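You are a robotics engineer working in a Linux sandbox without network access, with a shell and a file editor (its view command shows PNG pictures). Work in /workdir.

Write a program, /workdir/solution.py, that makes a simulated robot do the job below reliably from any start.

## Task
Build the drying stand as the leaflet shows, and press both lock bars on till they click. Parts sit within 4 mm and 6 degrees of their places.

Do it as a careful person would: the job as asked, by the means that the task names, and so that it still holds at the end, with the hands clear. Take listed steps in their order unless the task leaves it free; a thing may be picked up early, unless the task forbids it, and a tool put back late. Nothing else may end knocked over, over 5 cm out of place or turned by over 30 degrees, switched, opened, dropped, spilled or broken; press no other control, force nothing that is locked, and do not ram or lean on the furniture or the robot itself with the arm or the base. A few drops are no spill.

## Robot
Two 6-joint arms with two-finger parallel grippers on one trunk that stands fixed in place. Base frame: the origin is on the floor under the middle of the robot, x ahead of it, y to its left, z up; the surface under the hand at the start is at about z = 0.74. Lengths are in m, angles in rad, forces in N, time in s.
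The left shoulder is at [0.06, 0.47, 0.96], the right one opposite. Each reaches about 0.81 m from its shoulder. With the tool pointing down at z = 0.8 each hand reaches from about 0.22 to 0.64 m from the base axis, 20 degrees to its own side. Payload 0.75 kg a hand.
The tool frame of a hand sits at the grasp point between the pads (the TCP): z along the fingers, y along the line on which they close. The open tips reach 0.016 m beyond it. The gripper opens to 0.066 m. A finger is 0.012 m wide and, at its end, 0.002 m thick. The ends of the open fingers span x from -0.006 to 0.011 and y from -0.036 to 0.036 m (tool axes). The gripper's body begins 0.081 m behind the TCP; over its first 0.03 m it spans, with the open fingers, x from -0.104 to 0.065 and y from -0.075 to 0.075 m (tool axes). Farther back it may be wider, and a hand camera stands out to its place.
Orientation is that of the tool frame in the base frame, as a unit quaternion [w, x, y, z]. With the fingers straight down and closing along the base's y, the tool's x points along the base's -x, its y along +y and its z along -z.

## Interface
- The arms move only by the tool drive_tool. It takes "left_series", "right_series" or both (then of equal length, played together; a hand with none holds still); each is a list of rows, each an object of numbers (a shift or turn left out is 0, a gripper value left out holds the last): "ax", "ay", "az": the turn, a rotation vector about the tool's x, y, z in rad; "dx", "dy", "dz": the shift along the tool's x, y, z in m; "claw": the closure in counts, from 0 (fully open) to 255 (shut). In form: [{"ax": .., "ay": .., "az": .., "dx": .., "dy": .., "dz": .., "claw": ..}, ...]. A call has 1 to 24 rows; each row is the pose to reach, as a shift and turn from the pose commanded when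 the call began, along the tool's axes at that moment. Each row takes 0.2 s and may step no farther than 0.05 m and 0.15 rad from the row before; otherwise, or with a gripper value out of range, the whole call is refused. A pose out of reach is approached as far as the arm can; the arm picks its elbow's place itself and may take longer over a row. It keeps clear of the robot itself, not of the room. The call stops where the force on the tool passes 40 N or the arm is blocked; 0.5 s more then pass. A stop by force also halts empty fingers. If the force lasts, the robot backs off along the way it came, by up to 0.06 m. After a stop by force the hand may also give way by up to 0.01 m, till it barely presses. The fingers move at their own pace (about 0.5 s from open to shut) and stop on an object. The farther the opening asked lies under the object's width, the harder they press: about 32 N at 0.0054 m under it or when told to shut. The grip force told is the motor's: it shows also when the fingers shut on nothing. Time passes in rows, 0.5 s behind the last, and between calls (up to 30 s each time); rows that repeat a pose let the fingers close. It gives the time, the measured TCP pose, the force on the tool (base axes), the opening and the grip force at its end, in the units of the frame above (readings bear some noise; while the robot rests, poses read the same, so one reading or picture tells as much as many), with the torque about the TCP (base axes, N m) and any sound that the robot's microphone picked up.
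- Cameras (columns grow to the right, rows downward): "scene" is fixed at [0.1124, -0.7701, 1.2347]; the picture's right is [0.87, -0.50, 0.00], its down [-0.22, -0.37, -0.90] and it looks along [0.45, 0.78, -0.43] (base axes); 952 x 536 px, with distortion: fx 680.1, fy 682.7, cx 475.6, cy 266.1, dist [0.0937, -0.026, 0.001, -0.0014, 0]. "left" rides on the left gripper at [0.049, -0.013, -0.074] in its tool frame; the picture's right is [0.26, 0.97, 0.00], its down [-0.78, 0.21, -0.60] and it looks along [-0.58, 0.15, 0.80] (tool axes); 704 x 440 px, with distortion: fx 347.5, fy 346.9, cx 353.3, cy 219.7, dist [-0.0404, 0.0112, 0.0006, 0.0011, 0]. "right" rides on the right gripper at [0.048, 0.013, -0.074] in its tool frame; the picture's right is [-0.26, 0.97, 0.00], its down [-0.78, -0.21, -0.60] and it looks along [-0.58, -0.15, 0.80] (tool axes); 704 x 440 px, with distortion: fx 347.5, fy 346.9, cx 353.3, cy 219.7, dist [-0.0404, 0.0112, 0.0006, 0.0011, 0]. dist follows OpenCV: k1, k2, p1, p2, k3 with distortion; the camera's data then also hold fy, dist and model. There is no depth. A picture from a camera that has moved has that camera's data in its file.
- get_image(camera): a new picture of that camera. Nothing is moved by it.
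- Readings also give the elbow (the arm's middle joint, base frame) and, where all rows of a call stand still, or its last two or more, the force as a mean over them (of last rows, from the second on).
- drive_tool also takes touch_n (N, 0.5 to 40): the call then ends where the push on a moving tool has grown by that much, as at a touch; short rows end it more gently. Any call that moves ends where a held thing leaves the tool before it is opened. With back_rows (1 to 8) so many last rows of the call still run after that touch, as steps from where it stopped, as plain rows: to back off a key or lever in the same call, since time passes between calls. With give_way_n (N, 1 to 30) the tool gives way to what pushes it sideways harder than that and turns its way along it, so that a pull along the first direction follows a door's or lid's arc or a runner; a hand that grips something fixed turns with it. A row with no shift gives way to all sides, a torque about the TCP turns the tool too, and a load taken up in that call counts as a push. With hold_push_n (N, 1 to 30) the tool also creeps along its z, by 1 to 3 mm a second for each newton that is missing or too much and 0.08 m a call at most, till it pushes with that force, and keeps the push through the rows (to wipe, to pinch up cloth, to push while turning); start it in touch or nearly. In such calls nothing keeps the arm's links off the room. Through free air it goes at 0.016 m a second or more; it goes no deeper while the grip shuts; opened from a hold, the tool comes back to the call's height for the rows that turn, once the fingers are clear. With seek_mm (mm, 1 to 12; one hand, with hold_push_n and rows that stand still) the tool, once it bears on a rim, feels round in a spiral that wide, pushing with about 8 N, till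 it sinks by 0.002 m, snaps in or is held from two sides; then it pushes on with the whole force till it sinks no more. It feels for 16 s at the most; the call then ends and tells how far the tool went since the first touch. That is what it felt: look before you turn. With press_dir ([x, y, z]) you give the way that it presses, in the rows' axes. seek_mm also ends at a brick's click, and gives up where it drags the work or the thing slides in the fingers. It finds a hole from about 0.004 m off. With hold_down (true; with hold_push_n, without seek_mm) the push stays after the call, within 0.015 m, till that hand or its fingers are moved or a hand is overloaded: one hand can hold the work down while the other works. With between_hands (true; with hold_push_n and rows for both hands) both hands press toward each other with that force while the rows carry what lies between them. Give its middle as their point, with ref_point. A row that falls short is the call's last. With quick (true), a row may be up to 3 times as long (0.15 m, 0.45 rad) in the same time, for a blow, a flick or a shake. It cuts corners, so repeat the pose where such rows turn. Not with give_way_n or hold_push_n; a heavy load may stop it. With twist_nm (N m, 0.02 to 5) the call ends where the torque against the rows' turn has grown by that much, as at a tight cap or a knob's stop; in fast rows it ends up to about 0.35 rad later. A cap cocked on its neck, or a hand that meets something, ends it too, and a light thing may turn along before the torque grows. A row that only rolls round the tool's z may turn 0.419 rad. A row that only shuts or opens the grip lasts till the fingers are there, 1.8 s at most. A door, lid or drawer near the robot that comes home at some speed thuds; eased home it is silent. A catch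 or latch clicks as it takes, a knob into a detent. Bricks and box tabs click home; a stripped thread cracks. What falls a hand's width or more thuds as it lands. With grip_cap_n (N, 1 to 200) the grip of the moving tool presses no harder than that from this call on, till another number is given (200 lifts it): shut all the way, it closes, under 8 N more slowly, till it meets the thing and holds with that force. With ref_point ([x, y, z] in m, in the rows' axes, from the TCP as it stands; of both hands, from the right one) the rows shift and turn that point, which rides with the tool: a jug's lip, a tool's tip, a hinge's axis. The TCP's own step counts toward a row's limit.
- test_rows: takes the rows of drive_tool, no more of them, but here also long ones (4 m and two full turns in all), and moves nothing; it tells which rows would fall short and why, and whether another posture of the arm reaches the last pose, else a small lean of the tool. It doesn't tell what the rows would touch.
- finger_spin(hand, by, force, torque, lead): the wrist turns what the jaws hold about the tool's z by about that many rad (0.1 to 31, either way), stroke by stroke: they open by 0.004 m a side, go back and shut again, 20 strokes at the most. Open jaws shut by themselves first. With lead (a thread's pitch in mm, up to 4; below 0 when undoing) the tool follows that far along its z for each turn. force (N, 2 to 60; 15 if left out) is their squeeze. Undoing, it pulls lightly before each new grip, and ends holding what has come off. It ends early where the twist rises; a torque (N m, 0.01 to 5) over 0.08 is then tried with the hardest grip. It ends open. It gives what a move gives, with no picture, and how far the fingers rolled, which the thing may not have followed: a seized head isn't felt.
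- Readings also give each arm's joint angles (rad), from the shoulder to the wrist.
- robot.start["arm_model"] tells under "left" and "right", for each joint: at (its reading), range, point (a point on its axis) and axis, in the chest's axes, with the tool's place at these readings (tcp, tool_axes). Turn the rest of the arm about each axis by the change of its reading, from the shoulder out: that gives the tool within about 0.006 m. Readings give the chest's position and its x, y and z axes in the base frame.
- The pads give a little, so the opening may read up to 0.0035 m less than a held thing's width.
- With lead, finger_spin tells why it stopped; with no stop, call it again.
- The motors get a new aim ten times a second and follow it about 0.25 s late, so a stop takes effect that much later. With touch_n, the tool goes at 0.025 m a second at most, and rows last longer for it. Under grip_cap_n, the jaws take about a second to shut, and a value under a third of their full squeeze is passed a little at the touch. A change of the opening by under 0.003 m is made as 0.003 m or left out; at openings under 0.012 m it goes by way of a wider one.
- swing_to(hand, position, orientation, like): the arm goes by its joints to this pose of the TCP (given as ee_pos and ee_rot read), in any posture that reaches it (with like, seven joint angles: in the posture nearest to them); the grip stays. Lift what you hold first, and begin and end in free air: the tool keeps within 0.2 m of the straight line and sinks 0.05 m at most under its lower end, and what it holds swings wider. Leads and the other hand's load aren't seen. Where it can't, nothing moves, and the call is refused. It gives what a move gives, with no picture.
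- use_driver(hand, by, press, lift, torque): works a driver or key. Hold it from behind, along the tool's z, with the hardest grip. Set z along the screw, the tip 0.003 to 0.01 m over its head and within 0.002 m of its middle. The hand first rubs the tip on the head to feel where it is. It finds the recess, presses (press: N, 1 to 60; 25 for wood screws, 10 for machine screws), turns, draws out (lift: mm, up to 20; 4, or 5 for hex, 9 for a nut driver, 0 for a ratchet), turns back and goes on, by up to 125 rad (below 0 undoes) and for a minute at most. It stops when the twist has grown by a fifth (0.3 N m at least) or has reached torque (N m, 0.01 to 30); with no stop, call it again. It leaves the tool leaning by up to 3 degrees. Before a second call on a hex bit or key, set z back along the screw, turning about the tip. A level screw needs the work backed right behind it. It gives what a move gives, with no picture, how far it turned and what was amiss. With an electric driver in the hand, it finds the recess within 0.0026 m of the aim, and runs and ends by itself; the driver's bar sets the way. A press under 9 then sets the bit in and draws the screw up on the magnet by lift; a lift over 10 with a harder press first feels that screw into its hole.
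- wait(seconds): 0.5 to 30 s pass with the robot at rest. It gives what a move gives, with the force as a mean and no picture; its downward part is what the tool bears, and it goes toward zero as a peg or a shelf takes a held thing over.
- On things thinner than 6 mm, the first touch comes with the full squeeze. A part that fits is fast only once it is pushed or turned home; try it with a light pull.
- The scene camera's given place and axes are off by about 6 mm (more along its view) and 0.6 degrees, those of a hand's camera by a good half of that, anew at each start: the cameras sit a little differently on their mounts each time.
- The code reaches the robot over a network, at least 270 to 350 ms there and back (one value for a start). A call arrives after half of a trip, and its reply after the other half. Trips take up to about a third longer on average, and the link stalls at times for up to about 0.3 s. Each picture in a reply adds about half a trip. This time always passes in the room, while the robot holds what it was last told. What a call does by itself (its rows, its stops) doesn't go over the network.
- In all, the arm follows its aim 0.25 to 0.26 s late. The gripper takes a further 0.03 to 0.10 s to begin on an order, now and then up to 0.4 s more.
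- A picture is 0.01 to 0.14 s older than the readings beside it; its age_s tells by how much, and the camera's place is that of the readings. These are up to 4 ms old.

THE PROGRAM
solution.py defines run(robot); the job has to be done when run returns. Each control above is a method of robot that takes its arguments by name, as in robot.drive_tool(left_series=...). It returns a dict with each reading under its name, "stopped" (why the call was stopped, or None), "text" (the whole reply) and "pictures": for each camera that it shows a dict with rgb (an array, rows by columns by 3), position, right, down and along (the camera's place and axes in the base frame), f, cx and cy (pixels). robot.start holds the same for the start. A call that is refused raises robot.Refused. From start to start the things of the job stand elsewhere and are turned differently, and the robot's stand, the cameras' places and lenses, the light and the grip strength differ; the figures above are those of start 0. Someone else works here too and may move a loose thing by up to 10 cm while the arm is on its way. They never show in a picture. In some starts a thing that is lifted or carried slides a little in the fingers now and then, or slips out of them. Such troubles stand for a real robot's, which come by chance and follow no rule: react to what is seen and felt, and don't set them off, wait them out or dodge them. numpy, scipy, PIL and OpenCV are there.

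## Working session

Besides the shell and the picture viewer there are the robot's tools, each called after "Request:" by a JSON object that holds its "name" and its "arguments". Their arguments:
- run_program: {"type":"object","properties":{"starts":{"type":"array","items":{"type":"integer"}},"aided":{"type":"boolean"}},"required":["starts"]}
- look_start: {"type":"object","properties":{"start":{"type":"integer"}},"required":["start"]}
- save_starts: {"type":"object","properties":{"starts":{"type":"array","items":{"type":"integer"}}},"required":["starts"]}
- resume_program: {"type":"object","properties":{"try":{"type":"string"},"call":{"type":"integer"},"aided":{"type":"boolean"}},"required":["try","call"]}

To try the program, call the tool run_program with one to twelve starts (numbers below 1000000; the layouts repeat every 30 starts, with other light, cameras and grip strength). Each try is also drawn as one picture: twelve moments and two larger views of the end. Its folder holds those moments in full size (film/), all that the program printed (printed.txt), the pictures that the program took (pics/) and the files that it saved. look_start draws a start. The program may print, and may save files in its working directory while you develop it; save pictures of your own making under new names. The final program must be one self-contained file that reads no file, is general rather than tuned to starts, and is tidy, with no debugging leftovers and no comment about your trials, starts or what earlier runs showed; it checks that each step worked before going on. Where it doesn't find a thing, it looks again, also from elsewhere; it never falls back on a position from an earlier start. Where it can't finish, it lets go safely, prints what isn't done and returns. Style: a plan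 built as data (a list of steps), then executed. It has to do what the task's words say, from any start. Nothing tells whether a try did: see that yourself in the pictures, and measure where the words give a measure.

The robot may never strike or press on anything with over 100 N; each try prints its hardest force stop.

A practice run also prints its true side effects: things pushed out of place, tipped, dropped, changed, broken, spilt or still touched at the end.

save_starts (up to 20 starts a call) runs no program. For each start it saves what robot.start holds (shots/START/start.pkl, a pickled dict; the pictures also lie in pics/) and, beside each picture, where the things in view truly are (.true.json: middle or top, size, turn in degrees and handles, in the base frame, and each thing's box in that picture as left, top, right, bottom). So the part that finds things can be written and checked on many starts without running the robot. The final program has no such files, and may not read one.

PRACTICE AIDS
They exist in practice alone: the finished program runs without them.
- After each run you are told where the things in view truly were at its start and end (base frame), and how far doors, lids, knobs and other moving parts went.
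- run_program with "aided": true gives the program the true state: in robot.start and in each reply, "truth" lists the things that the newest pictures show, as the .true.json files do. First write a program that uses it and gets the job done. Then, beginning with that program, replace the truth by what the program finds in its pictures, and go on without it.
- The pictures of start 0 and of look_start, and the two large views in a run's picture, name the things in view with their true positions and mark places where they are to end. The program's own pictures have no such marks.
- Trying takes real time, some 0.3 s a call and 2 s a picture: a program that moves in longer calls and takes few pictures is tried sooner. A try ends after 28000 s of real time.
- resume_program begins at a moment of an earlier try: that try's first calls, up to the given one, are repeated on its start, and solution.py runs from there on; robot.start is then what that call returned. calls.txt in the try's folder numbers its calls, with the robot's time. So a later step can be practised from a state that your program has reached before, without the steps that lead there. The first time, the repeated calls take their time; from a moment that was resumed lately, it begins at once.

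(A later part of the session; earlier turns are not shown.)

```bash
cd /workdir/dev && cat src/i_plan.py
```

```text
# --------------------------------------------------------------------------
# Planning: which hand takes which part how, and where the base should stand
# --------------------------------------------------------------------------

HALF_TURNS = turn("z", degrees(0, 180))
APPROACH = 70 * MM
LAST_STRETCH = 5 * MM
HOVER = 30 * MM
HEADROOM = 50 * MM
WORST_COST = 15.0
RELAY_COST = 2.5
TOW_COST = 0.9
HITCH_X = 113.3


class Grip:
    """The ways to pinch one kind of part: poses of the hand in the part's axes.

    Lengths are given in mm and angles in degrees, for the part as it lies.
    Twins are the turns that leave the part looking the same. With a roll, the
    hand comes from aside, and the pads square the part as they close.
    """

    def __init__(self, kind, width, opening, height, places, yaws, tilts, twins=HALF_TURNS, rolls=(0,)):
        self.width, self.opening, self.twins = width * MM, opening * MM, twins
        pivot = invert(LYING[kind]) @ shift(z=2 * height * MM)
        self.rolls = pivot @ shift(z=(width / 2 + 2) * MM * np.abs(np.sin(degrees(rolls)))) @ turn("x", degrees(rolls)) @ invert(pivot)
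        tips = products(shift(np.array(places) * MM, 0, height * MM), turn("z", degrees(yaws)),
                        shift(z=5 * MM * np.abs(np.sin(degrees(tilts)))) @ turn("y", degrees(tilts)))
        self.hands = invert(LYING[kind]) @ tips @ DOWN @ invert(TIP)
        self.costs = np.abs(tips[:, 0, 3] - places[0] * MM) / (100 * MM) + np.abs(rolls)[:, None, None] / 6

    def around(self, poses):
        """Poses of the hand, by pose of the part, twin and pinch."""
        return np.reshape(poses, (-1, 1, 1, 4, 4)) @ (self.twins[:, None] @ self.hands)


GRIPS = {
    "base": Grip("base", 14, 21.5, 12, [HITCH_X], [90, -90], [-35, -18, 0, 18, 35]),
    "tray": Grip("tray", 10, 26, 9, [0], [0], [-35, -25, -12, 0, 12, 25, 35]),
    "upright": Grip("upright", 44, 56, 2, [-3], [0, 180], [-35, -27, -15, 0, 15, 30, 40]),
    "rail": Grip("rail", 10, 20, 3, [0, 40, -40, 65, -65], [0], [-35, -20, 0, 20, 35],
                 products(HALF_TURNS, turn("x", degrees(0, 10, -10, 20, -20, 32, -32, 44, -44)))),
    "bar": Grip("bar", 16, 26, 2, [0, 20, -20], [0], [-38, -28, -15, 0, 15, 28, 38], rolls=(0, 12, -12, 21, -21)),
}

# How far above their seats the parts first meet the stand.
ENTRY = {"tray": RECESS_DEPTH, "upright": SLOT_DEPTH, "rail": UPRIGHT_TOP - NOTCH_Z, "bar": PEG_HEIGHT}
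# The points of each part that have to find their way in.
LEADS = {"tray": lift(rectangle(*TRAY[:2]), 0), "upright": lift(rectangle(UPRIGHT_THICK, STEM_WIDTH), 0),
         "rail": lift(rectangle(2 * SLOT_X, 0), 0), "bar": lift(rectangle(0, 64 * MM), 0)}

# A part's way in a hand to a goal, which is either the seat with that number or a spot to lay it down at.
Transfer = collections.namedtuple("Transfer", "cost arm part pinch goal seat roll", defaults=[None] * 5 + [IDENTITY])
IMPOSSIBLE = Transfer(np.inf)


def cheapest(moves):
    return min(moves, key=lambda move: move.cost, default=IMPOSSIBLE)


def awkwardness(hands):
    """What speaks against a hand's being turned like this."""
    lean = np.arccos(np.clip(-hands[..., 2, 2], -1, 1))
    return np.where(lean < 95 * DEG, 0.5 * lean ** 2 + 2 * hands[..., 2, 1] ** 2 - 0.15 * hands[..., 2, 0], np.inf)


def reach(arm, hands):
    """How hard it is for an arm to have its hand at and above these poses."""
    costs = []
    for poses in batches(hands.reshape(-1, 4, 4)):
        (joints, strain), (raised, raised_strain) = arm.solve(poses), arm.solve(shift(z=HEADROOM) @ poses)
        smooth = np.abs(raised - joints).max(-1) < 0.6
        costs.append(np.where(smooth, np.maximum(strain, 0.5 * raised_strain) + awkwardness(poses), np.inf))
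    return np.concatenate(costs).reshape(hands.shape[:-2])


def rough_reach(arm, bases, hands):
    """The same by the arm's stretch and the trunk alone, by pose of the base and pose of the hand in the base's axes."""
    shoulders, poses = apply(invert(bases), [arm.shoulder])[:, 0], hands.reshape(-1, 4, 4)
    spans = [cdist(shoulders, (poses @ shift(z=-WRIST_TO_TCP))[:, :3, 3] + rise * UP) for rise in (0, HEADROOM)]
    costs = np.maximum(stretch(spans[0]), 0.5 * stretch(spans[1])) + awkwardness(poses)
    points, (front, _, top) = apply(poses, arm.hand.shape.probes), TRUNK.shape.solids[0].max(0) + 12 * MM
    low = points[..., 2] < top - BOARD_Z
    for index in np.flatnonzero(low.any(1)):
        costs[apply(bases, points[index, low[index]])[..., 0].min(1) < front, index] = np.inf
    return costs.reshape(-1, *hands.shape[:-2])


def tow_paths():
    """Paths of the base, in its own axes, as one end is drawn along a straight line and the other trails."""
    hitch, wheelbase = HITCH_X * MM, HITCH_X * MM + BASE[0] / 2
    courses, lengths = degrees(np.arange(-180, 180, 18))[:, None], np.arange(15) * 14 * MM
    skews = 2 * np.arctan(np.tan(-courses / 2) * np.exp(-lengths / wheelbase))
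    paths = shift(hitch) @ turn("z", courses) @ shift(lengths) @ turn("z", skews) @ shift(-hitch)
    return HALF_TURNS[:, None, None] @ paths @ HALF_TURNS[:, None, None]


class Yard:
    """Where a series of tows can bring the base, past the other things on the board."""

    PATHS = tow_paths()
    CORNERS = lift(rectangle(*BASE[:2]), 0)
    OUTLINE = np.concatenate([*(along(*side, 15 * MM) for side in zip(CORNERS, np.roll(CORNERS, 1, 0))),
                              0.98 * CORNERS, lift(rectangle(BASE[0] + 12 * MM, 12 * MM), 0)])

    def __init__(self, world, others):
        self.world, grip = world, GRIPS["base"]
        self.fine, self.coarse = (world.grid(cell, (0.3, 0.33)) for cell in (3 * MM, 20 * MM))
        points = self.fine.reshape(-1, 3) + 9 * MM * UP
        gaps = [other.shape.distance(apply(invert(other.pose), points)) for other in [TRUNK, world.cradles, *others]]
        self.rooms = np.min(gaps, 0).reshape(self.fine.shape[:2])
        hitches = products(shift(*self.coarse.reshape(-1, 3).T), turn("z", degrees(np.arange(0, 180, 15))), shift(-HITCH_X * MM))
        efforts = [reach(arm, hitches[:, None] @ grip.hands).min(1) for arm in world.arms.values()]
        self.efforts = np.min(efforts, 0).reshape(*self.coarse.shape[:2], -1)

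    @staticmethod
    def cells(grid, points):
        cells = ((points - grid[0, 0])[..., :2] / (grid[1, 0, 0] - grid[0, 0, 0])).round().astype(int)
        return tuple(np.moveaxis(np.clip(cells, 0, np.array(grid.shape[:2]) - 1), -1, 0))

    def room(self, poses):
        """The gap to other things, and the overhang."""
        gaps = [self.rooms[self.cells(self.fine, apply(batch, self.OUTLINE))].min(-1) for batch in batches(poses)]
        return np.concatenate(gaps), self.world.overhang(apply(poses, self.CORNERS)).max(-1)

    def effort(self, poses, ends):
        hitches = poses[:, :3, 3] + poses[:, :3, 0] * HITCH_X * MM * (1 - 2 * ends[:, None])
        headings = (np.arctan2(poses[:, 1, 0], poses[:, 0, 0]) / (15 * DEG)).round().astype(int) % 12
        return self.efforts[(*self.cells(self.coarse, hitches), headings)]

    def tows(self, starts):
        """All tows from some poses, as columns: last pose, cost, and indices of start, end, course and length."""
        least, most = self.room(self.world.base.pose[None])
        ways, columns = np.indices((len(starts), *self.PATHS.shape[:2])).reshape(3, -1).T, []
        efforts = self.effort(starts[ways[:, 0]], ways[:, 1])
        for length in range(1, self.PATHS.shape[2]):
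            poses = starts[ways[:, 0]] @ self.PATHS[ways[:, 1], ways[:, 2], length]
            (rooms, overhangs), efforts = self.room(poses), np.maximum(efforts, self.effort(poses, ways[:, 1]))
            free = (rooms > min(6 * MM, least - 2 * MM)) & (overhangs < max(20 * MM, most + 5 * MM)) & (efforts < 6)
            ways, efforts = ways[free], efforts[free]
            columns.append((poses[free], TOW_COST + 0.3 * efforts + 0.02 * length, np.c_[ways, np.full(len(ways), length)]))
        return [np.concatenate(column) for column in zip(*columns)]

    def explore(self, starts, costs):
        """The poses that lie within a few tows of some poses, their costs, and from which of these they are reached."""
        poses, origins, fresh = starts, np.arange(len(starts)), np.arange(len(starts))
        for _ in range(3):
            reached, extra, ways = self.tows(poses[fresh])
            count, before = len(poses), fresh[ways[:, 0]]
            poses, costs, origins = np.r_[poses, reached], np.r_[costs, costs[before] + extra], np.r_[origins, origins[before]]
            order = np.argsort(costs)
            kept = order[np.unique((slot_places(poses[order]) / (20 * MM)).round() @ 100.0 ** np.arange(4), return_index=True)[1]]
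            poses, costs, origins, fresh = poses[kept], costs[kept], origins[kept], np.flatnonzero(kept >= count)
        rooms, overhangs = self.room(poses)
        return poses, costs + np.interp(rooms, [6 * MM, 30 * MM], [2.5, 0]) + np.interp(overhangs, [0, 20 * MM, 40 * MM], [0, 1, 5]), origins


def slot_places(bases):
    return apply(bases, SLOTS[:, :3, 3])[..., :2].reshape(-1, 4)


class Planner:
    """Plans for the parts as they lie or, in a rehearsal, for stand-ins of them."""

    def __init__(self, world, stand_ins=None):
        self.world, self.stand_ins = world, stand_ins
        self.arms = list(world.arms.values())

    def parts(self, *without):
        parts = self.stand_ins or [part for part in self.world.parts if part.found and not part.holder]
        return [part for part in parts if part not in without]

    def scenery(self, *without):
        """All that is in the way, with the lost parts of the stand where they were last."""
        world = self.world
        unseen = [part for part in world.lost(*KIT) if world.base in (part, part.parent)]
        return [TRUNK, world.surroundings, world.board, world.cradles, *unseen, *self.parts(*without)]

    def after(self, move):
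        """A planner for the time after a move, and the stand-in of the part that was moved."""
        stand_in = Body(move.part.shape, move.goal, move.part.kind)
        return Planner(self.world, [*self.parts(move.part), stand_in]), stand_in

    def viewpoint(self, arm, points, distances, elevations, bodies=(), shunned=()):
        """The cost and the joint angles of the best view of some points for a
        hand's camera, past these bodies and away from the shunned poses."""
        joints, costs = viewpoints(arm, points.mean(0), distances, elevations)
        hand, here, lens = arm.hand.pose, arm.camera.pose, self.world.lenses[arm]
        cameras = arm.poses(joints, arm.gap)[2] @ arm.camera.local
        fingers = [Body(finger.shape, hand @ shift(y=sign * WIDEST_GAP / 2)) for finger, sign in zip(arm.fingers, (1, -1))]
        seen = apply(here @ invert(cameras), points).reshape(-1, 3)
        shown = (lens.holds(lens.project(seen)[0], 25) & ~hidden(seen, here[:3, 3], fingers)).reshape(-1, len(points))
        eyes = cameras[:, :3, 3]
        costs = costs + 0.15 * np.linalg.norm(joints - arm.joints, axis=1) + 4 * np.linalg.norm(eyes - points.mean(0), axis=1)
        for camera in shunned:
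            costs += np.interp(np.linalg.norm(eyes - camera[:3, 3], axis=1), [0.05, 0.15], [2, 0])
            costs += np.interp(cameras[:, :3, 0] @ camera[:3, 0], [0.3, 1], [0, 1])
        chosen = np.argsort(costs - 6 * shown.mean(1))[:800]
        space = Space(arm, [*self.scenery(), *bodies], WIDEST_GAP)
        chosen = chosen[space.clearance(joints[chosen], 30 * MM) >= 30 * MM][:60]
        views = [(costs[index] - 6 * (shown[index] & ~hidden(points, eyes[index], space.obstacles)).mean(), joints[index])
                 for index in chosen]
        return min(views, key=lambda view: view[0], default=(np.inf, None))

    @staticmethod
    def approachable(arm, kind, hands, costs, obstacles, short=0.0, leeway=0.0, enough=40):
        """The costs, made infinite but for the cheapest poses that the open hand can get to, or that far short of.
        The leeway is taken off the margins."""
        flat, poses = costs.ravel(), hands.reshape(-1, 4, 4)
        order, free = np.argsort(flat)[:np.isfinite(flat).sum()], np.full(flat.shape, np.inf)
        space = Space(arm, obstacles, GRIPS[kind].opening)
        while len(order) and np.isfinite(free).sum() < enough:
            chosen, order = order[:150], order[150:]
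            for back, margin in [(short, 0.0), (APPROACH / 2, 4 * MM), (APPROACH, 5 * MM)]:
                joints, strain = arm.solve(poses[chosen] @ shift(z=-back))
                chosen = chosen[np.isfinite(strain) & (space.clearance(joints, margin) >= margin - leeway)]
            free[chosen] = flat[chosen]
        return free.reshape(costs.shape)

    def picks(self, arm, part):
        """The cost of picking a part up, by roll, twin and pinch."""
        grip = GRIPS[part.kind]
        hands = grip.around(part.pose @ grip.rolls)
        costs = reach(arm, hands) + grip.costs
        for miss in self.world.misses:
            costs += np.interp(np.abs(apply(hands - miss, [(0, 0, 0), (0.02, 0, -0.05)])).max((-1, -2)), [10 * MM, 40 * MM], [1, 0])
        return self.approachable(arm, part.kind, hands, costs, self.scenery(part), LAST_STRETCH)

    def places(self, arm, kind, goals, obstacles, extra=0.0):
        """The cost of putting a part down, by goal, twin and pinch."""
        hands = GRIPS[kind].around(goals)
        return self.approachable(arm, kind, hands, reach(arm, hands) + extra, obstacles)

    def transfers(self, parts, targets):
        """For each target (goals, their costs and further obstacles) the best
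        way to bring one of the parts to one of its goals."""
        kind, grip, best = parts[0].kind, GRIPS[parts[0].kind], [IMPOSSIBLE] * len(targets)
        for arm in self.arms:
            picks = np.array([self.picks(arm, part) for part in parts])
            for index, (goals, goal_costs, obstacles) in enumerate(targets):
                totals = self.places(arm, kind, goals, self.scenery(*parts) + obstacles,
                                     picks.min((0, 1, 2)) + np.reshape(goal_costs, (-1, 1, 1)))
                if totals.min(initial=np.inf) < best[index].cost:
                    goal, _, pinch = np.unravel_index(totals.argmin(), totals.shape)
                    part, roll, twin = np.unravel_index(picks[..., pinch].argmin(), picks.shape[:3])
                    hold = grip.twins[twin] @ grip.hands[pinch]
                    best[index] = Transfer(totals.min(), arm, parts[part], hold, goals[goal], roll=grip.rolls[roll])
        return best

    def spots(self, part, others, spacing, room, turns=360):
        """Poses at which a part could lie on the board with some room around it, and the room there."""
        xs, ys = (np.arange(-size / 2, size / 2, spacing) for size in BOARD[:2])
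        poses = products(shift(xs), shift(y=ys), turn("z", degrees(np.arange(0, turns, 15))), LYING[part.kind])
        poses = poses[(np.abs(apply(poses, part.shape.vertices)[..., :2]) < BOARD[:2] / 2).all((1, 2))]
        poses, rooms = self.world.board.pose @ poses, np.full(len(poses), np.inf)
        for other in [self.world.cradles, *others]:
            rooms = np.minimum(rooms, separation(part.shape, poses, other))
            poses, rooms = poses[rooms > room], rooms[rooms > room]
        return poses, rooms

    def relay(self, part, goal):
        """The best way to lay a part down where a new pinch can bring it to a goal."""
        spots, rooms = self.spots(part, self.parts(part), 25 * MM, 12 * MM, 360 if part.kind == "upright" else 180)
        if part.kind == "rail":
            spots, rooms = (array[::1 + len(array) // 100] for array in (spots, rooms))
        onward, obstacles = np.full(len(spots), np.inf), self.scenery(part)
        hands = GRIPS[part.kind].around(spots)
        for arm in self.arms:
            totals = reach(arm, hands) + self.places(arm, part.kind, goal, obstacles)[0].min(0)
            totals[totals > totals.min((1, 2), keepdims=True)] = np.inf
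            onward = np.minimum(onward, self.approachable(arm, part.kind, hands, totals, obstacles, enough=600).min((1, 2)))
        costs = onward + np.interp(rooms, [12 * MM, 30 * MM], [0.6, 0]) + RELAY_COST / 2
        return self.transfers([part], [(spots[costs < np.inf], costs[costs < np.inf], [])])[0]

    def direct(self, parts, seats, index):
        return self.transfers(parts, [(seats[[index]], 0.0, [])])[0]._replace(seat=index)

    def fill(self, parts, seats, index):
        """The best way to bring one of the parts to a seat: directly, or by laying it down first."""
        move = self.direct(parts, seats, index)
        return cheapest([move, *(self.relay(part, seats[index]) for part in parts[:2] if move.cost > RELAY_COST)])

    def next_move(self, parts, seats, seated):
        """The next move toward filling the seats with the parts, where some seats (by number) hold a part already.
        The seat that would be the hardest to fill last is taken first."""
        if parts[0].kind == "upright":
            return self.upright_moves(parts, seats, seated)[0]
        free = [index for index in range(len(seats)) if index not in seated]
        rest = [[Body(parts[0].shape, seats[other]) for other in free if other != index] for index in free]
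        moves = self.transfers(parts, [(seats[[index]], 0.0, bodies) for index, bodies in zip(free * 2, [[]] * len(free) + rest)])
        choice = np.minimum([move.cost for move in moves], WORST_COST).reshape(2, -1).sum(0).argmax()
        return self.fill(parts, seats, free[choice]) if moves[choice].cost > RELAY_COST else moves[choice]._replace(seat=free[choice])

    def upright_moves(self, parts, seats, seated):
        """The first move of the easiest way to stand the uprights up, and the cost of them all.
        An upright may stand in one slot for a while, to go on to the other from there."""
        best, bound = IMPOSSIBLE, np.inf
        for part, index in itertools.product(parts, {0, 1} - set(seated)):
            move = self.fill([part], seats, index) if bound > 1.5 * RELAY_COST else self.direct([part], seats, index)
            total = move.cost
            if total < bound and len(parts) > 1:
                planner, standing = self.after(move._replace(goal=seats[index]))
                rest = planner.upright_moves([other for other in parts if other is not part], seats, {index: standing})[1]
                total += min(rest, 2 * WORST_COST)
            if total < bound:
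                best, bound = move, total
        for index, standing in seated.items():
            move = self.direct([standing], seats, 1 - index) if bound > 1.5 * RELAY_COST else IMPOSSIBLE
            if move.cost + 1 < bound:
                total = move.cost + 1 + self.after(move)[0].fill(parts, seats, index).cost
                if total < bound:
                    best, bound = move, total
        return best, bound

    def rehearse(self, base, kind):
        """The cost of fitting the parts of one kind with the base at a pose and all earlier kinds fitted."""
        earlier = list(SEATS)[:list(SEATS).index(kind)]
        stand = [Body(SHAPES["base"], base), *(Body(SHAPES[each], base @ seat) for each in earlier for seat in SEATS[each])]
        planner = Planner(self.world, stand + [part for part in self.parts() if part.kind not in ["base", *earlier]])
        loose, seats, seated, total = [part for part in self.parts() if part.kind == kind], base @ SEATS[kind], {}, 0.0
        if kind == "upright" and loose:
            return min(planner.upright_moves(loose, seats, seated)[1], 4 * WORST_COST)
        for _ in range(2 * len(loose)):
            move = planner.next_move(loose, seats, seated) if loose else IMPOSSIBLE
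            if move.cost == np.inf:
                break
            planner, stand_in = planner.after(move)
            total += move.cost
            loose.remove(move.part)
            if move.seat is None:
                loose.insert(0, stand_in)
            else:
                seated[move.seat] = stand_in
        return total + 2 * WORST_COST * len(loose)

    def estimate(self, bases, kind):
        """The same by reach alone, for many poses of the base."""
        parts, grip = [part.pose for part in self.parts() if part.kind == kind], GRIPS[kind]
        if not parts:
            return np.zeros(len(bases))
        picks = np.array([reach(arm, grip.around(parts)).min(1) + grip.costs[0] for arm in self.arms])[:, :, None, None]
        totals, orders = [], list(itertools.permutations(range(len(SEATS[kind])), len(parts)))
        for batch in batches(bases, 300):
            places = np.array([rough_reach(arm, batch, grip.around(SEATS[kind])).min(2) for arm in self.arms])[:, None]
            direct = (picks + places).min((0, -1))
            passed_on = np.minimum(direct.min(-1, keepdims=True), 3 * RELAY_COST) if kind == "upright" else RELAY_COST
            table = np.minimum(direct, (np.minimum(picks.min(-1), passed_on) + places.min(-1)).min(0) + RELAY_COST)
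            totals.append(np.min([table[range(len(parts)), :, order].sum(0) for order in orders], 0))
        return np.minimum(np.concatenate(totals), 2 * WORST_COST * len(parts))

    def tow(self, end, course, length, fitted):
        """The best hold for a tow, with the base's path as the move's goal."""
        base, grip = self.world.base, GRIPS["base"]
        path, pinches = base.pose @ Yard.PATHS[end, course, :length + 1], grip.twins[end] @ grip.hands
        moves = [Transfer(cost, arm, base, pinch, path)
                 for arm in self.arms for cost, pinch in zip(reach(arm, path[:, None] @ pinches).max(0), pinches) if cost < np.inf]
        for move in sorted(moves, key=lambda move: move.cost):
            joints = move.arm.solve(path @ move.pinch)[0]
            if np.abs(np.diff(joints, axis=0)).max() < 1 and Space(move.arm, self.scenery(*fitted), grip.opening).allows(joints, 2 * MM):
                return move
        return IMPOSSIBLE

    def base_move(self, kinds, intended=None):
        """The first of some tows that make fitting these kinds of parts easier by more than they cost,
        and the pose that they lead to. A pose that was intended before is favoured."""
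        base, best = self.world.base, (None, None)
        fitted = [part for part in self.parts() if base in (part, part.parent)]
        bound = sum(self.rehearse(base.pose, kind) for kind in kinds) - 2.0
        if bound < TOW_COST:
            return best
        yard = Yard(self.world, self.parts(*fitted))
        firsts, costs, ways = yard.tows(base.pose[None])
        moves = [self.tow(*way[1:], fitted) for way in ways]
        possible = [index for index, move in enumerate(moves) if move.cost < np.inf]
        if not possible:
            return best
        spots, costs, origins = yard.explore(firsts[possible], costs[possible])
        estimates = {kind: self.estimate(spots, kind) for kind in kinds}
        hopes, places = sum(estimates.values()) + costs, slot_places(spots)
        for tried in range(40):
            favoured = intended is not None and tried < 2
            index = (hopes + np.abs(places - slot_places(intended)).max(1) / (8 * MM) if favoured else hopes).argmin()
            if hopes.min() + 0.3 * tried >= bound:
                break
            total = hopes[index] - 1.5 * favoured
            for kind in sorted(kinds, key=["tray", "bar", "upright", "rail"].index):
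                if total < bound:
                    total += self.rehearse(spots[index], kind) - estimates[kind][index]
            if total < bound:
                best, bound = (moves[possible[origins[index]]]._replace(cost=total), spots[index]), total
            letdown = np.clip(total - hopes[index], 0, 10)
            hopes += np.interp(np.abs(places - places[index]).max(1), [25 * MM, 70 * MM], [0.3 * letdown, 0], left=np.inf)
        return best
```

```bash
cd /workdir/dev && cat src/j_hands.py
```

```text
# --------------------------------------------------------------------------
# Handling: looking, picking up, sliding, lowering and letting go
# --------------------------------------------------------------------------

# Patches to search, in the board's axes: middle (x, y) and half size (x, y).
SEARCH_AREAS = [(0, -0.17, 0.19, 0.11), (-0.02, 0, 0.16, 0.14), (-0.02, 0.21, 0.16, 0.11), (0.1, 0, 0.14, 0.14),
                (-0.12, 0.1, 0.1, 0.15), (-0.12, -0.1, 0.1, 0.15), (0, 0.3, 0.18, 0.06), (0.15, -0.15, 0.1, 0.15),
                (0.15, 0.15, 0.1, 0.15)]
# Where a part is lowered, one try after the other, while it lands on the rim of its seat.
PROBES = shift(*np.array([(0, 0), (0, 0), (0, 0), (2, 0), (-2, 0), (0, 2), (0, 0), (0, -2), (3.5, 0), (-3.5, 0)]).T * MM)


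def patch(x, y, half_x, half_y):
    return np.array([(x + i * half_x, y + j * half_y, 30 * MM) for i in np.linspace(-1, 1, 6) for j in np.linspace(-1, 1, 6)])


def misfit(shape, pose, goal):
    """How far a shape's points lie from where they belong, at the most."""
    return np.linalg.norm(apply(pose, shape.vertices) - apply(goal, shape.vertices), axis=1).max()


class Hands:
    def __init__(self, robot):
        self.world = World()
        self.rig = Rig(robot, self.world)
        self.planner = Planner(self.world)
        self.arms = list(self.world.arms.values())
        self.pictures_taken = collections.Counter()
        self.views = collections.defaultdict(list)
        for arm in self.arms:
            self.rig.anchor(arm)

    def other(self, arm):
        return self.arms[arm is self.arms[0]]

    def held(self, arm):
        return next((part for part in self.world.parts if part.holder is arm), None)

    def bodies(self, arm, joints):
        """An arm's bodies and its load, at these joint angles."""
        poses, part = arm.poses(joints, arm.gap), self.held(arm)
        load = [Body(part.shape, poses[2] @ part.local)] if part else []
        return [Body(body.shape, pose) for body, pose in zip(arm.bodies, poses)] + load

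    def space(self, arm, gap, scenery=True):
        part, other = self.held(arm), self.other(arm)
        obstacles = self.bodies(other, other.joints) + (self.planner.scenery() if scenery else [])
        return Space(arm, obstacles, gap, part and Body(part.shape, part.local))

    def moved(self, arm, stop=None):
        """Checks after a move that the load is still held and that the arm was not stopped."""
        part = self.held(arm)
        if part and arm.gap < GRIPS[part.kind].width - 5 * MM:
            self.world.drop(part)
            raise Trouble(f"the {part.kind} is not between the fingers")
        if stop:
            raise Trouble(f"the {arm.name} arm was {stop}")

    def travel(self, arm, joints, gap=None, then=()):
        """Takes an arm to joint angles, first parking the other if that is in the way there or of what then follows."""
        widest = max(arm.gap, gap or 0.0)
        path = None
        if self.space(arm, widest, scenery=False).allows(np.array([joints, *then]), TRAVEL_CLEARANCE):
            path = self.space(arm, widest).route(arm.joints, joints)
        if path is None and joints is not PARKED:
            self.park(self.other(arm))
            path = self.space(arm, widest).route(arm.joints, joints)
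        if path is None:
            raise Trouble(f"the {arm.name} arm has no free way")
        self.moved(arm, self.rig.follow(arm, path, gap))

    def park(self, arm):
        if np.abs(arm.joints - PARKED).max() > 0.05:
            self.travel(arm, PARKED)

    def glide(self, arm, pose, **options):
        self.moved(arm, self.rig.glide(arm, pose, **options))

    def look(self, *arms, focus=None):
        """Takes a picture with each of these hands and updates the belief."""
        pictures = [self.rig.photograph(arm) for arm in arms]
        for arm, picture in zip(arms, pictures):
            self.pictures_taken[arm] += 1
            if self.pictures_taken[arm] <= 3 and not self.held(arm):
                self.world.aim_camera(arm, picture)
        return pictures, self.world.absorb(pictures, focus)

    def overlook(self, arms, points, distances, elevations, views):
        """Brings the best placed of these free hands' cameras over some points, for a view that is added to earlier ones."""
        options = [(*self.planner.viewpoint(arm, points, distances, elevations, self.bodies(self.other(arm), PARKED), views), arm)
                   for arm in arms if not self.held(arm)]
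        _, joints, arm = min(options, key=lambda option: option[0])
        if joints is None:
            raise Trouble("no camera can get a view")
        views.append(arm.poses(joints, arm.gap)[2] @ arm.camera.local)
        self.park(self.other(arm))
        self.travel(arm, joints, WIDEST_GAP)
        return arm

    def search(self, *kinds):
        """Looks from above till no thing of these kinds is lost: first where one was last, then all over."""
        world = self.world
        for _ in range(4):
            if world.lost("board"):
                points = apply(world.board.pose, patch(0, 0, 0.24, 0.33))
                world.detect(self.look(self.overlook(self.arms, points, [0.45, 0.52], [62, 74, 85], self.views["board"]))[0][0])
        lasts = [apply(invert(world.board.pose), part.pose[:3, 3]) for part in world.lost(*kinds)]
        areas = 3 * [(*place[:2].round(2), 0.14, 0.14) for place in lasts if place[2] > -0.05]
        ballots = {kind: [] for kind in kinds if kind in SEATS}
        for count, area in enumerate(areas + SEARCH_AREAS, 1):
            if world.board.found and world.lost(*kinds):
                points = apply(world.board.pose, patch(*area))
                picture = self.look(self.overlook(self.arms, points, [0.28, 0.35, 0.42], [62, 74, 85], self.views[area]))[0][0]
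                for kind in ballots:
                    if world.base.found and world.lost(kind):
                        world.triangulate(picture, kind, ballots[kind])
                if count >= 3 or not any(part.dropped for part in world.lost(*kinds)):
                    world.detect(picture)
        if world.lost(*kinds):
            world.phantoms.clear()

    def watch(self, arm, points, bodies, shunned=()):
        """Brings a free hand's camera close to some points, if it can get there."""
        _, joints = self.planner.viewpoint(arm, points, [0.16, 0.21, 0.27, 0.35], [25, 38, 52], bodies, shunned)
        if joints is not None:
            path = self.space(arm, WIDEST_GAP).route(arm.joints, joints)
            if path is not None:
                self.moved(arm, self.rig.follow(arm, path, WIDEST_GAP))

    def grasp(self, move):
        """Closes a hand on a part, looking twice on the way in. The pinch counts as a miss till it holds."""
        arm, part, grip = move.arm, move.part, GRIPS[move.part.kind]
        planned, offset = part.pose, move.roll @ move.pinch
        above, at = arm.solve(planned @ offset @ shift(z=[-APPROACH, 0]))[0]
        roomy = Space(arm, self.planner.scenery(), WIDEST_GAP).allows(above, 12 * MM)
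        if not roomy:
            self.rig.grip(arm, grip.opening)
        self.world.misses.append(planned @ offset)
        self.travel(arm, above, WIDEST_GAP if roomy else None, [at])
        part.unsettle(1.5, 0.7)
        for back, stride in [(22 * MM, 8 * MM), (LAST_STRETCH, 5 * MM)]:
            verdict = Evidence(self.look(arm, focus=part)[1], part)
            if verdict.count > 25 and not verdict.likely:
                self.world.lose(part)
                self.world.phantoms.append(Body(part.shape, planned))
            if not part.found or misfit(part.shape, part.pose, planned) > 15 * MM:
                raise Trouble(f"the {part.kind} is not where it was")
            self.approach(arm, part, offset @ shift(z=-back), 6 * MM, stride=stride, gap=grip.opening)
        self.approach(arm, part, offset, 1.8 * MM, gap=grip.width + 4 * MM)
        self.rig.grip(arm, 0.0)
        part.put(part.pose @ move.roll)
        part.pinch(arm, move.pinch)
        self.moved(arm)
        self.world.misses.clear()

    def approach(self, arm, part, offset, tolerance, **options):
        """Glides to a pose in a part's axes, a second time if the first falls short."""
        for _ in range(2):
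            self.glide(arm, part.pose @ offset, **options)
            if apart(arm.hand.pose, part.pose @ offset)[0] < tolerance:
                return
        if apart(arm.hand.pose, part.pose @ offset)[0] > tolerance + 4 * MM:
            part.unsettle(5, 3)
            raise Trouble(f"the fingers did not get down beside the {part.kind}")

    def pick(self, move):
        rise = 14 * MM + (ENTRY[move.part.kind] if move.part.parent else 0.0)
        self.grasp(move)
        self.glide(move.arm, shift(z=rise) @ move.arm.hand.pose, stride=5 * MM)
        self.back_off(move.arm, 50 * MM)

    def back_off(self, arm, distance=APPROACH):
        """Draws a hand back from the work, along the fingers or upward, whichever has more room."""
        hand, steps = arm.hand.pose, np.linspace(0.25, 1, 4) * distance
        ways = [hand @ shift(z=-steps), shift(z=steps / 2) @ hand @ shift(z=-steps / 2), shift(z=steps) @ hand]
        rooms = []
        for way in ways:
            joints, strain = arm.solve(way)
            rooms.append(self.space(arm, arm.gap).clearance(joints, 2 * MM).sum() - np.isinf(strain).sum())
        self.glide(arm, ways[np.argmax(rooms)][-1], stride=10 * MM)

    def open_fingers(self, arm, gap):
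        self.rig.follow(arm, [arm.joints])
        self.rig.grip(arm, gap)

    def tow(self, move):
        """Pinches the base's end wall, raises that end a little and draws the base along a path."""
        arm, base = move.arm, move.part
        self.park(self.other(arm))
        self.grasp(move)
        path = base.pose @ invert(move.goal[0]) @ move.goal
        halfway = [between(first, last, share) for first, last in zip(path, path[1:]) for share in (0, 0.5)]
        joints = arm.solve(shift(z=4 * MM) @ np.array([*halfway, path[-1]]) @ invert(base.local))[0]
        stop, aim = self.rig.follow(arm, joints), joints[-1].copy()
        # The soft waist trails far behind when it drags a load.
        for _ in range(2):
            lag = joints[-1, 0] - arm.joints[0]
            if not stop and abs(lag) > 0.006:
                aim[0] += np.clip(lag, -0.04, 0.04)
                stop = self.rig.follow(arm, [aim])
        stop = stop or self.rig.glide(arm, shift(z=-3 * MM) @ arm.hand.pose)
        reached = base.pose
        self.open_fingers(arm, GRIPS["base"].opening + 2 * MM)
        base.lay(shift(*reached[:2, 3], self.world.board.pose[2, 3]) @ turn("z", heading(reached)), 10, 5)
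        self.world.board.unsettle(1, 0.3)
        self.back_off(arm)
        self.moved(arm, stop)

    def placing(self, arm, goals, goal_costs=0.0):
        """The goal, and the twin of it, that a hand can best bring its load to."""
        part = self.held(arm)
        twins = GRIPS[part.kind].twins
        hands = np.reshape(goals, (-1, 1, 4, 4)) @ twins @ invert(part.local)
        costs = reach(arm, hands) + np.reshape(goal_costs, (-1, 1))
        costs = self.planner.approachable(arm, part.kind, shift(z=2 * MM) @ hands, costs, self.planner.scenery(), leeway=3 * MM)
        if not np.isfinite(costs).any():
            raise Trouble(f"the {part.kind} can't be put down as it is held")
        goal, twin = np.unravel_index(costs.argmin(), costs.shape)
        return np.reshape(goals, (-1, 4, 4))[goal], twins[twin]

    def lay_down(self, arm, goals, goal_costs=0.0):
        """Lays what a hand holds flat at the best of some spots."""
        part = self.held(arm)
        goal, twin = self.placing(arm, goals, goal_costs)
        above, at = arm.solve(shift(z=[HOVER + 10 * MM, 0]) @ goal @ twin @ invert(part.local))[0]
        self.travel(arm, above, then=[at])
        part.unsettle(2, 1.5)
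        self.look(arm)
        self.glide(arm, goal @ twin @ invert(part.local), stride=5 * MM)
        self.open_fingers(arm, GRIPS[part.kind].opening)
        part.lay(goal, 4, 3)
        self.back_off(arm)
        self.look(arm, focus=part)

    def put_aside(self, arm):
        """Lays what a hand holds wherever there is room."""
        self.glide(arm, shift(z=HOVER) @ arm.hand.pose)
        self.search("base")
        spots, rooms = self.planner.spots(self.held(arm), self.planner.parts(), 25 * MM, 6 * MM)
        self.lay_down(arm, spots, np.interp(rooms, [6 * MM, 30 * MM], [2, 0]))

    def set_down(self, arm):
        """Lowers what a hand holds onto whatever is right under it, and lets go."""
        part, poses = self.held(arm), shift(z=-np.arange(0, 0.4, 2 * MM)) @ arm.hand.pose
        joints, strain = arm.solve(poses)
        free = np.isfinite(strain) & (self.space(arm, arm.gap).clearance(joints, 1 * MM) >= 0)
        self.rig.glide(arm, poses[max(np.argmin(free) - 1, 0)], stride=5 * MM)
        self.open_fingers(arm, GRIPS[part.kind].opening)
        self.world.drop(part)
        self.back_off(arm)

    def unload(self, arm):
        """Empties a hand: onto a free spot or, where that fails twice, right where it is."""
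        for way in (self.put_aside, self.put_aside, self.set_down):
            try:
                if self.held(arm):
                    way(arm)
            except Trouble as trouble:
                print(f"empty the {arm.name} hand: {trouble}")

    def insert(self, arm, seat):
        """Lowers what a hand holds into a seat of the stand, watched by both cameras, and lets go."""
        part, base, watcher = self.held(arm), self.world.base, self.other(arm)
        entry, twin, aim = ENTRY[part.kind], self.placing(arm, base.pose @ seat)[1], seat

        def hand(height):
            return shift(z=height) @ base.pose @ aim @ twin @ invert(part.local)

        def miss():
            offsets = apply(part.pose @ invert(twin), LEADS[part.kind]) - apply(base.pose @ aim, LEADS[part.kind])
            return np.linalg.norm(offsets[:, :2], axis=1).max(), offsets[:, 2].max()

        def look():
            self.look(arm, watcher)
            if not base.found:
                raise Trouble("the base is not where it was")

        above, at, behind = arm.solve(hand([entry + HOVER, 0, 0]) @ shift(z=[0, 0, -APPROACH]))[0]
        self.travel(arm, above, then=[at])
        points = part.shape.probes[part.shape.probes[:, 2] < 60 * MM]
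        points = apply(shift(z=entry + 5 * MM) @ base.pose @ seat, points[::1 + len(points) // 30])
        bodies = [body for joints in (above, at, behind) for body in self.bodies(arm, joints)]
        self.watch(watcher, points, bodies)
        part.unsettle(2, 1.5)
        look()
        self.glide(arm, hand(entry + 8 * MM))
        for attempt, aim in enumerate(PROBES @ seat):
            if attempt % 4 == 2:
                self.watch(watcher, points, bodies, [arm.camera.pose, watcher.camera.pose])
                part.unsettle(2, 1.5)
            part.unsettle(0.3, 0.2)
            look()
            for _ in range(4):
                self.glide(arm, hand(entry + 2.5 * MM), stride=4 * MM)
                if miss()[0] < 0.7 * MM:
                    break
            self.glide(arm, hand(max(entry - 6 * MM, -1 * MM)), stride=4 * MM)
            part.unsettle(0.5, 0.5)
            base.unsettle(0.3, 0.1)
            look()
            if miss()[1] < entry - 2.5 * MM:
                self.glide(arm, hand(0), stride=4 * MM, push=-5 * UP)
                if miss()[1] < max(entry / 2.5, 5 * MM):
                    break
            self.glide(arm, shift(z=5 * MM + max(entry - miss()[1], 0)) @ arm.hand.pose, stride=4 * MM)
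        else:
            raise Trouble(f"the {part.kind} does not go in")
        if part.kind == "bar":
            self.press(arm)
        self.release(arm, twin)
        self.look(arm, watcher)

    def release(self, arm, twin=IDENTITY):
        """Lets go of a part that sits on the stand."""
        part, base = self.held(arm), self.world.base
        self.open_fingers(arm, GRIPS[part.kind].opening)
        part.put(part.pose @ invert(twin), spread(1.5, 1.2))
        part.holder, part.dropped = None, False
        part.attach(base)
        base.unsettle(1, 0.5)
        self.back_off(arm)

    def slide(self, move):
        """Pinches a rail where it lies in its notches, and slides it to the middle of the stand."""
        arm, base = move.arm, self.world.base
        self.grasp(move)
        into = invert(base.pose)
        self.approach(arm, base, shift(-(into @ move.part.pose)[0, 3], 0, 1 * MM) @ into @ arm.hand.pose, 1 * MM, stride=2 * MM)
        self.release(arm)

    def press(self, arm):
        """Pushes down, harder each time, till there is a click."""
        joints = arm.joints
        for force in (28, 40, 52, 62):
            if not self.rig.clicked:
                self.rig.follow(arm, [joints], push=-force * UP)

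    def tap(self, part):
        """Presses on the top of a part with shut fingers."""
        top = shift(*apply(part.pose, part.shape.middle + part.shape.half * UP))
        hands = products(top, turn("z", degrees(np.arange(0, 360, 20))), turn("y", degrees(-45, -30, -15, 0, 15, 30, 45)), DOWN, invert(TIP))
        costs = np.array([self.planner.approachable(arm, "rail", hands, reach(arm, hands), self.planner.scenery(part))
                          for arm in self.arms])
        if costs.min() == np.inf:
            raise Trouble(f"no hand can press on the {part.kind}")
        side, index = np.unravel_index(costs.argmin(), costs.shape)
        arm, offset = self.arms[side], invert(part.pose) @ hands[index]
        above, at = arm.solve(hands[index] @ shift(z=[-APPROACH, 0]))[0]
        self.travel(arm, above, WIDEST_GAP, [at])
        self.look(arm)
        self.approach(arm, part, shift(z=6 * MM) @ offset, 1.8 * MM, gap=0.0)
        self.glide(arm, part.pose @ offset, stride=3 * MM, push=-5 * UP)
        self.press(arm)
        self.back_off(arm)
```

```bash
cd /workdir/dev && cat src/k_job.py; cat inj.py; cat rep.sh evs.sh
```

```text
# --------------------------------------------------------------------------
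# The job
# --------------------------------------------------------------------------

class Job(Hands):
    """The checks and the actions that the plan is made of."""

    def __init__(self, robot):
        super().__init__(robot)
        self.surprises = {}
        self.arranged, self.locked = set(), set()
        self.intended = None
        self.inspected = False

    def occupants(self, kind):
        """The parts that sit in their seats, by the seat's number. A rail has play along its notches."""
        seated = {}
        for part, (index, seat) in itertools.product(self.planner.parts(), enumerate(SEATS[kind])):
            offset = invert(self.world.base.pose @ seat) @ part.pose
            straight = min(abs(offset[0, 0]), 1 if kind == "rail" else offset[2, 2]) > np.cos(4 * DEG)
            miss = (apply(offset, part.shape.middle) - part.shape.middle) * [0.4 if kind == "rail" else 1, 1, 1]
            if part.kind == kind and straight and np.linalg.norm(miss) < 3.2 * MM:
                seated[index] = part
        return seated

    def is_sound(self):
        return not self.world.shaken

    def start_afresh(self):
        self.clear()
        self.world.forget()
        self.pictures_taken.clear()
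        for name in self.world.arms:
            self.views[name].clear()

    def has_found(self, *kinds):
        return not self.world.lost(*kinds)

    def find(self, *kinds):
        if not self.pictures_taken:
            self.look(*self.arms)
        self.search(*kinds)

    def is_calibrated(self, name):
        return len(self.views[name]) >= 3 and self.surprises[name] < 4 * MM

    def calibrate(self, name):
        """Looks at the board from a new and lower posture, and notes how far off the arm's model was."""
        board, arm, views = self.world.board, self.world.arms[name], self.views[name]
        self.surprises[name] = np.inf
        points = apply(board.pose, patch(0, -0.12 * arm.chain.side, 0.17, 0.17))
        self.overlook([arm], points, [max(0.44 - 0.08 * len(views), 0.28)], [50, 65, 80], views)
        believed = invert(board.pose) @ arm.hand.pose
        pictures, sightings = self.look(arm)
        self.world.shaken |= len(views) > 6 or not self.world.agrees(sightings)
        self.world.detect(pictures[0])
        self.surprises[name] = apart(believed, invert(board.pose) @ arm.hand.pose)[0]

    def is_arranged(self, *kinds):
        return kinds in self.arranged

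    def arrange(self, *kinds):
        move, self.intended = self.planner.base_move(kinds, self.intended)
        if move:
            self.tow(move)
            self.examine(1)
        else:
            self.arranged.add(kinds)

    def examine(self, count):
        """Looks afresh at the base and at all that has been put on it, from that many sides."""
        base, views = self.world.base, []
        parts = [part for part in self.planner.parts() if part.parent is base]
        for part in parts:
            part.unsettle(1, 0.7)
        points = np.concatenate([apply(part.pose, part.shape.probes[::1 + len(part.shape.probes) // 8]) for part in [base, *parts]])
        for _ in range(count):
            pictures, sightings = self.look(self.overlook(self.arms, points, [0.27, 0.33, 0.4], [35, 50, 65], views))
            for part in parts:
                if part.found and part not in self.occupants(part.kind).values():
                    self.world.try_seat(pictures, part, Evidence(sightings, part).share)

    def has_fitted(self, kind, count):
        return len(self.occupants(kind)) >= count

    def fit(self, kind, _):
        """Makes one move toward filling a seat."""
        world = self.world
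        self.search(kind)
        seated = self.occupants(kind)
        loose = [part for part in self.planner.parts(*seated.values()) if part.kind == kind]
        if not loose or not world.base.found:
            return
        if any(part.parent for part in loose) and not self.inspected:
            self.inspect()
            return
        loose = [part for part in loose if part.dropped or part.parent] or loose
        if loose[0].parent and any(self.occupants(each) for each in {"upright": ["rail"], "rail": ["bar"]}.get(kind, [])):
            raise Trouble(f"the {kind} sits badly under other parts")
        move = self.planner.next_move(loose, world.base.pose @ SEATS[kind], seated)
        if move.cost == np.inf:
            for part in loose:
                part.found = part.parent is not None
            raise Trouble(f"no hand can bring the {kind} to its place")
        self.inspected = self.rig.clicked = False
        self.pick(move)
        if move.seat is None:
            self.lay_down(move.arm, move.goal)
        else:
            self.insert(move.arm, SEATS[kind][move.seat])
            if kind == "bar" and self.rig.clicked:
                self.locked.add(move.seat)

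    def slid_rails(self):
        """The seats whose rails lie off the middle, judged more strictly while no bar is on."""
        limit = 3.0 * MM if self.occupants("bar") else 2.2 * MM
        return {index: rail for index, rail in self.occupants("rail").items()
                if abs((invert(self.world.base.pose) @ rail.pose)[0, 3]) > limit}

    def is_centred(self):
        return not self.slid_rails()

    def centre(self):
        seats = self.world.base.pose @ SEATS["rail"]
        move = cheapest([self.planner.direct([rail], seats, index) for index, rail in self.slid_rails().items()])
        if move.cost == np.inf:
            raise Trouble("no hand can reach the rail")
        self.inspected = False
        self.slide(move)
        self.examine(1)

    def has_locked(self, count):
        return len(self.locked) >= count

    def lock(self, _):
        for index, bar in self.occupants("bar").items():
            if index not in self.locked:
                self.inspected = self.rig.clicked = False
                self.tap(bar)
                if self.rig.clicked:
                    self.locked.add(index)

    def is_inspected(self):
        return self.inspected

    def were_rails_inspected(self):
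        return self.inspected or self.has_fitted("bar", 1)

    def inspect(self):
        self.examine(2)
        self.inspected = True

    def recover(self):
        """Lays down what is still held, and draws the hands back from what they are close to."""
        for arm in self.arms:
            if self.held(arm):
                self.unload(arm)
            elif not self.space(arm, WIDEST_GAP).allows(arm.joints, 15 * MM) or arm.gap < 5 * MM:
                self.back_off(arm)

    def is_clear(self):
        return all(np.abs(arm.joints - PARKED).max() <= 0.05 and not self.held(arm) for arm in self.arms)

    def clear(self):
        for arm in self.arms:
            self.park(arm)


# A step is tried till its check holds. An aid only makes the rest easier; a duty is
# part of the job; where a vital step fails, only the last step follows.
Step = collections.namedtuple("Step", "name check action arguments tries role")
AID, DUTY, VITAL = range(3)

PLAN = [
    Step("start afresh if the pictures belie what is believed", Job.is_sound, Job.start_afresh, (), 4, AID),
    Step("find the base", Job.has_found, Job.find, ("board", "base"), 10, VITAL),
    *(Step(f"learn the {name} arm's errors", Job.is_calibrated, Job.calibrate, (name,), 20, AID) for name in ("right", "left")),
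    Step("find all parts", Job.has_found, Job.find, tuple(KIT), 4, AID),
    Step("bring the base's recess within reach", Job.is_arranged, Job.arrange, ("tray",), 4, AID),
    Step("lay the tray into the base", Job.has_fitted, Job.fit, ("tray", 1), 10, VITAL),
    Step("bring the base within reach of both hands", Job.is_arranged, Job.arrange, ("upright", "rail", "bar"), 10, AID),
    *(Step(f"stand upright {count} in its slot", Job.has_fitted, Job.fit, ("upright", count), 10, VITAL) for count in (1, 2)),
    Step("keep the laid rails centred", Job.is_centred, Job.centre, (), 8, DUTY),
    *(Step(f"lay rail {count} into its notches", Job.has_fitted, Job.fit, ("rail", count), 10, VITAL) for count in (1, 2, 3, 4)),
    Step("look the rails over", Job.were_rails_inspected, Job.inspect, (), 3, AID),
    *(Step(f"set lock bar {count} on its pegs", Job.has_fitted, Job.fit, ("bar", count), 10, VITAL) for count in (1, 2)),
    Step("press both lock bars till they click", Job.has_locked, Job.lock, (2,), 3, DUTY),
    Step("look the stand over", Job.is_inspected, Job.inspect, (), 4, DUTY),
    Step("take the hands clear", Job.is_clear, Job.clear, (), 4, DUTY),
]


def next_step(job, tries):
    """The first step that is not done and may still be tried."""
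    blocked = False
    for each in PLAN:
        if not each.check(job, *each.arguments):
            if tries[each] < each.tries and (not blocked or each is PLAN[-1]):
                return each
            blocked |= each.role == VITAL
    return None


def run(robot):
    job, tries = Job(robot), collections.Counter()
    while current := next_step(job, tries):
        tries[current] += 1
        try:
            job.recover()
            current.action(job, *current.arguments)
        except Trouble as trouble:
            print(f"{current.name}: {trouble}")
    undone = [each.name for each in PLAN if each.role != AID and not each.check(job, *each.arguments)]
    print("Not done: " + "; ".join(undone) if undone else "The stand is built, and both lock bars have clicked.")
_fo=Rig.follow
_inj={}
_P={'tray':0.25,'upright':0.3,'rail':0.3,'bar':0.7}
def _fi(self,arm,path,*a,**k):
    p=next((p for p in self.world.parts if p.holder is arm),None)
    g=_inj.setdefault('g',np.random.default_rng(abs(int(round(_R[0].start['left_ee_pos'][0]*1e4+_R[0].start['right_ee_pos'][1]*1e7)))))
    if p and p.kind!='base' and len(path)>8 and np.abs(path[0]-path[-1]).max()>0.3 and g.random()<_P[p.kind] and _inj.get(p.kind,0)<(1 if p.kind in ('tray','upright') else 2):
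        _inj[p.kind]=_inj.get(p.kind,0)+1; n=max(4,int(len(path)*g.uniform(0.3,1.05)))
        _fo(self,arm,path[:n]); _R[0].note('INJECT %s %s'%(p.kind,(invert(self.world.base.pose)@p.pose)[:3,3].round(3))); print('inject',p.kind)
        self.grip(arm,GRIPS[p.kind].width+(0.02 if p.kind=='upright' else 0.004)); self.grip(arm,0.0); return None
    return _fo(self,arm,path,*a,**k)
Rig.follow=_fi
#!/bin/bash
cd /workdir/runs
for d in $(ls -d $1_start* | sort -t t -k3 -n); do echo "== ${d#*start} $(grep -c ' grasp ' $d/events.txt) grasps $(grep -c ' slide ' $d/events.txt) slides $(grep -c 'SOUND snap' $d/events.txt) snaps $(grep -c 'SOUND thud' $d/events.txt) thuds $(grep -h '^The stand\|^Not done' $d/printed.txt | cut -c1-18) $(tail -1 $d/events.txt | cut -d' ' -f1-3)"; grep -v '^ *$\|^The stand' $d/printed.txt | cut -c1-130 | uniq -c | head -${2:-5}; done
ev () 
{ 
    awk -v a=$2 -v b=$3 '{c=substr($1,2)+0} c>=a&&c<=b' $1/events.txt | cut -c1-${4:-190}
}
```

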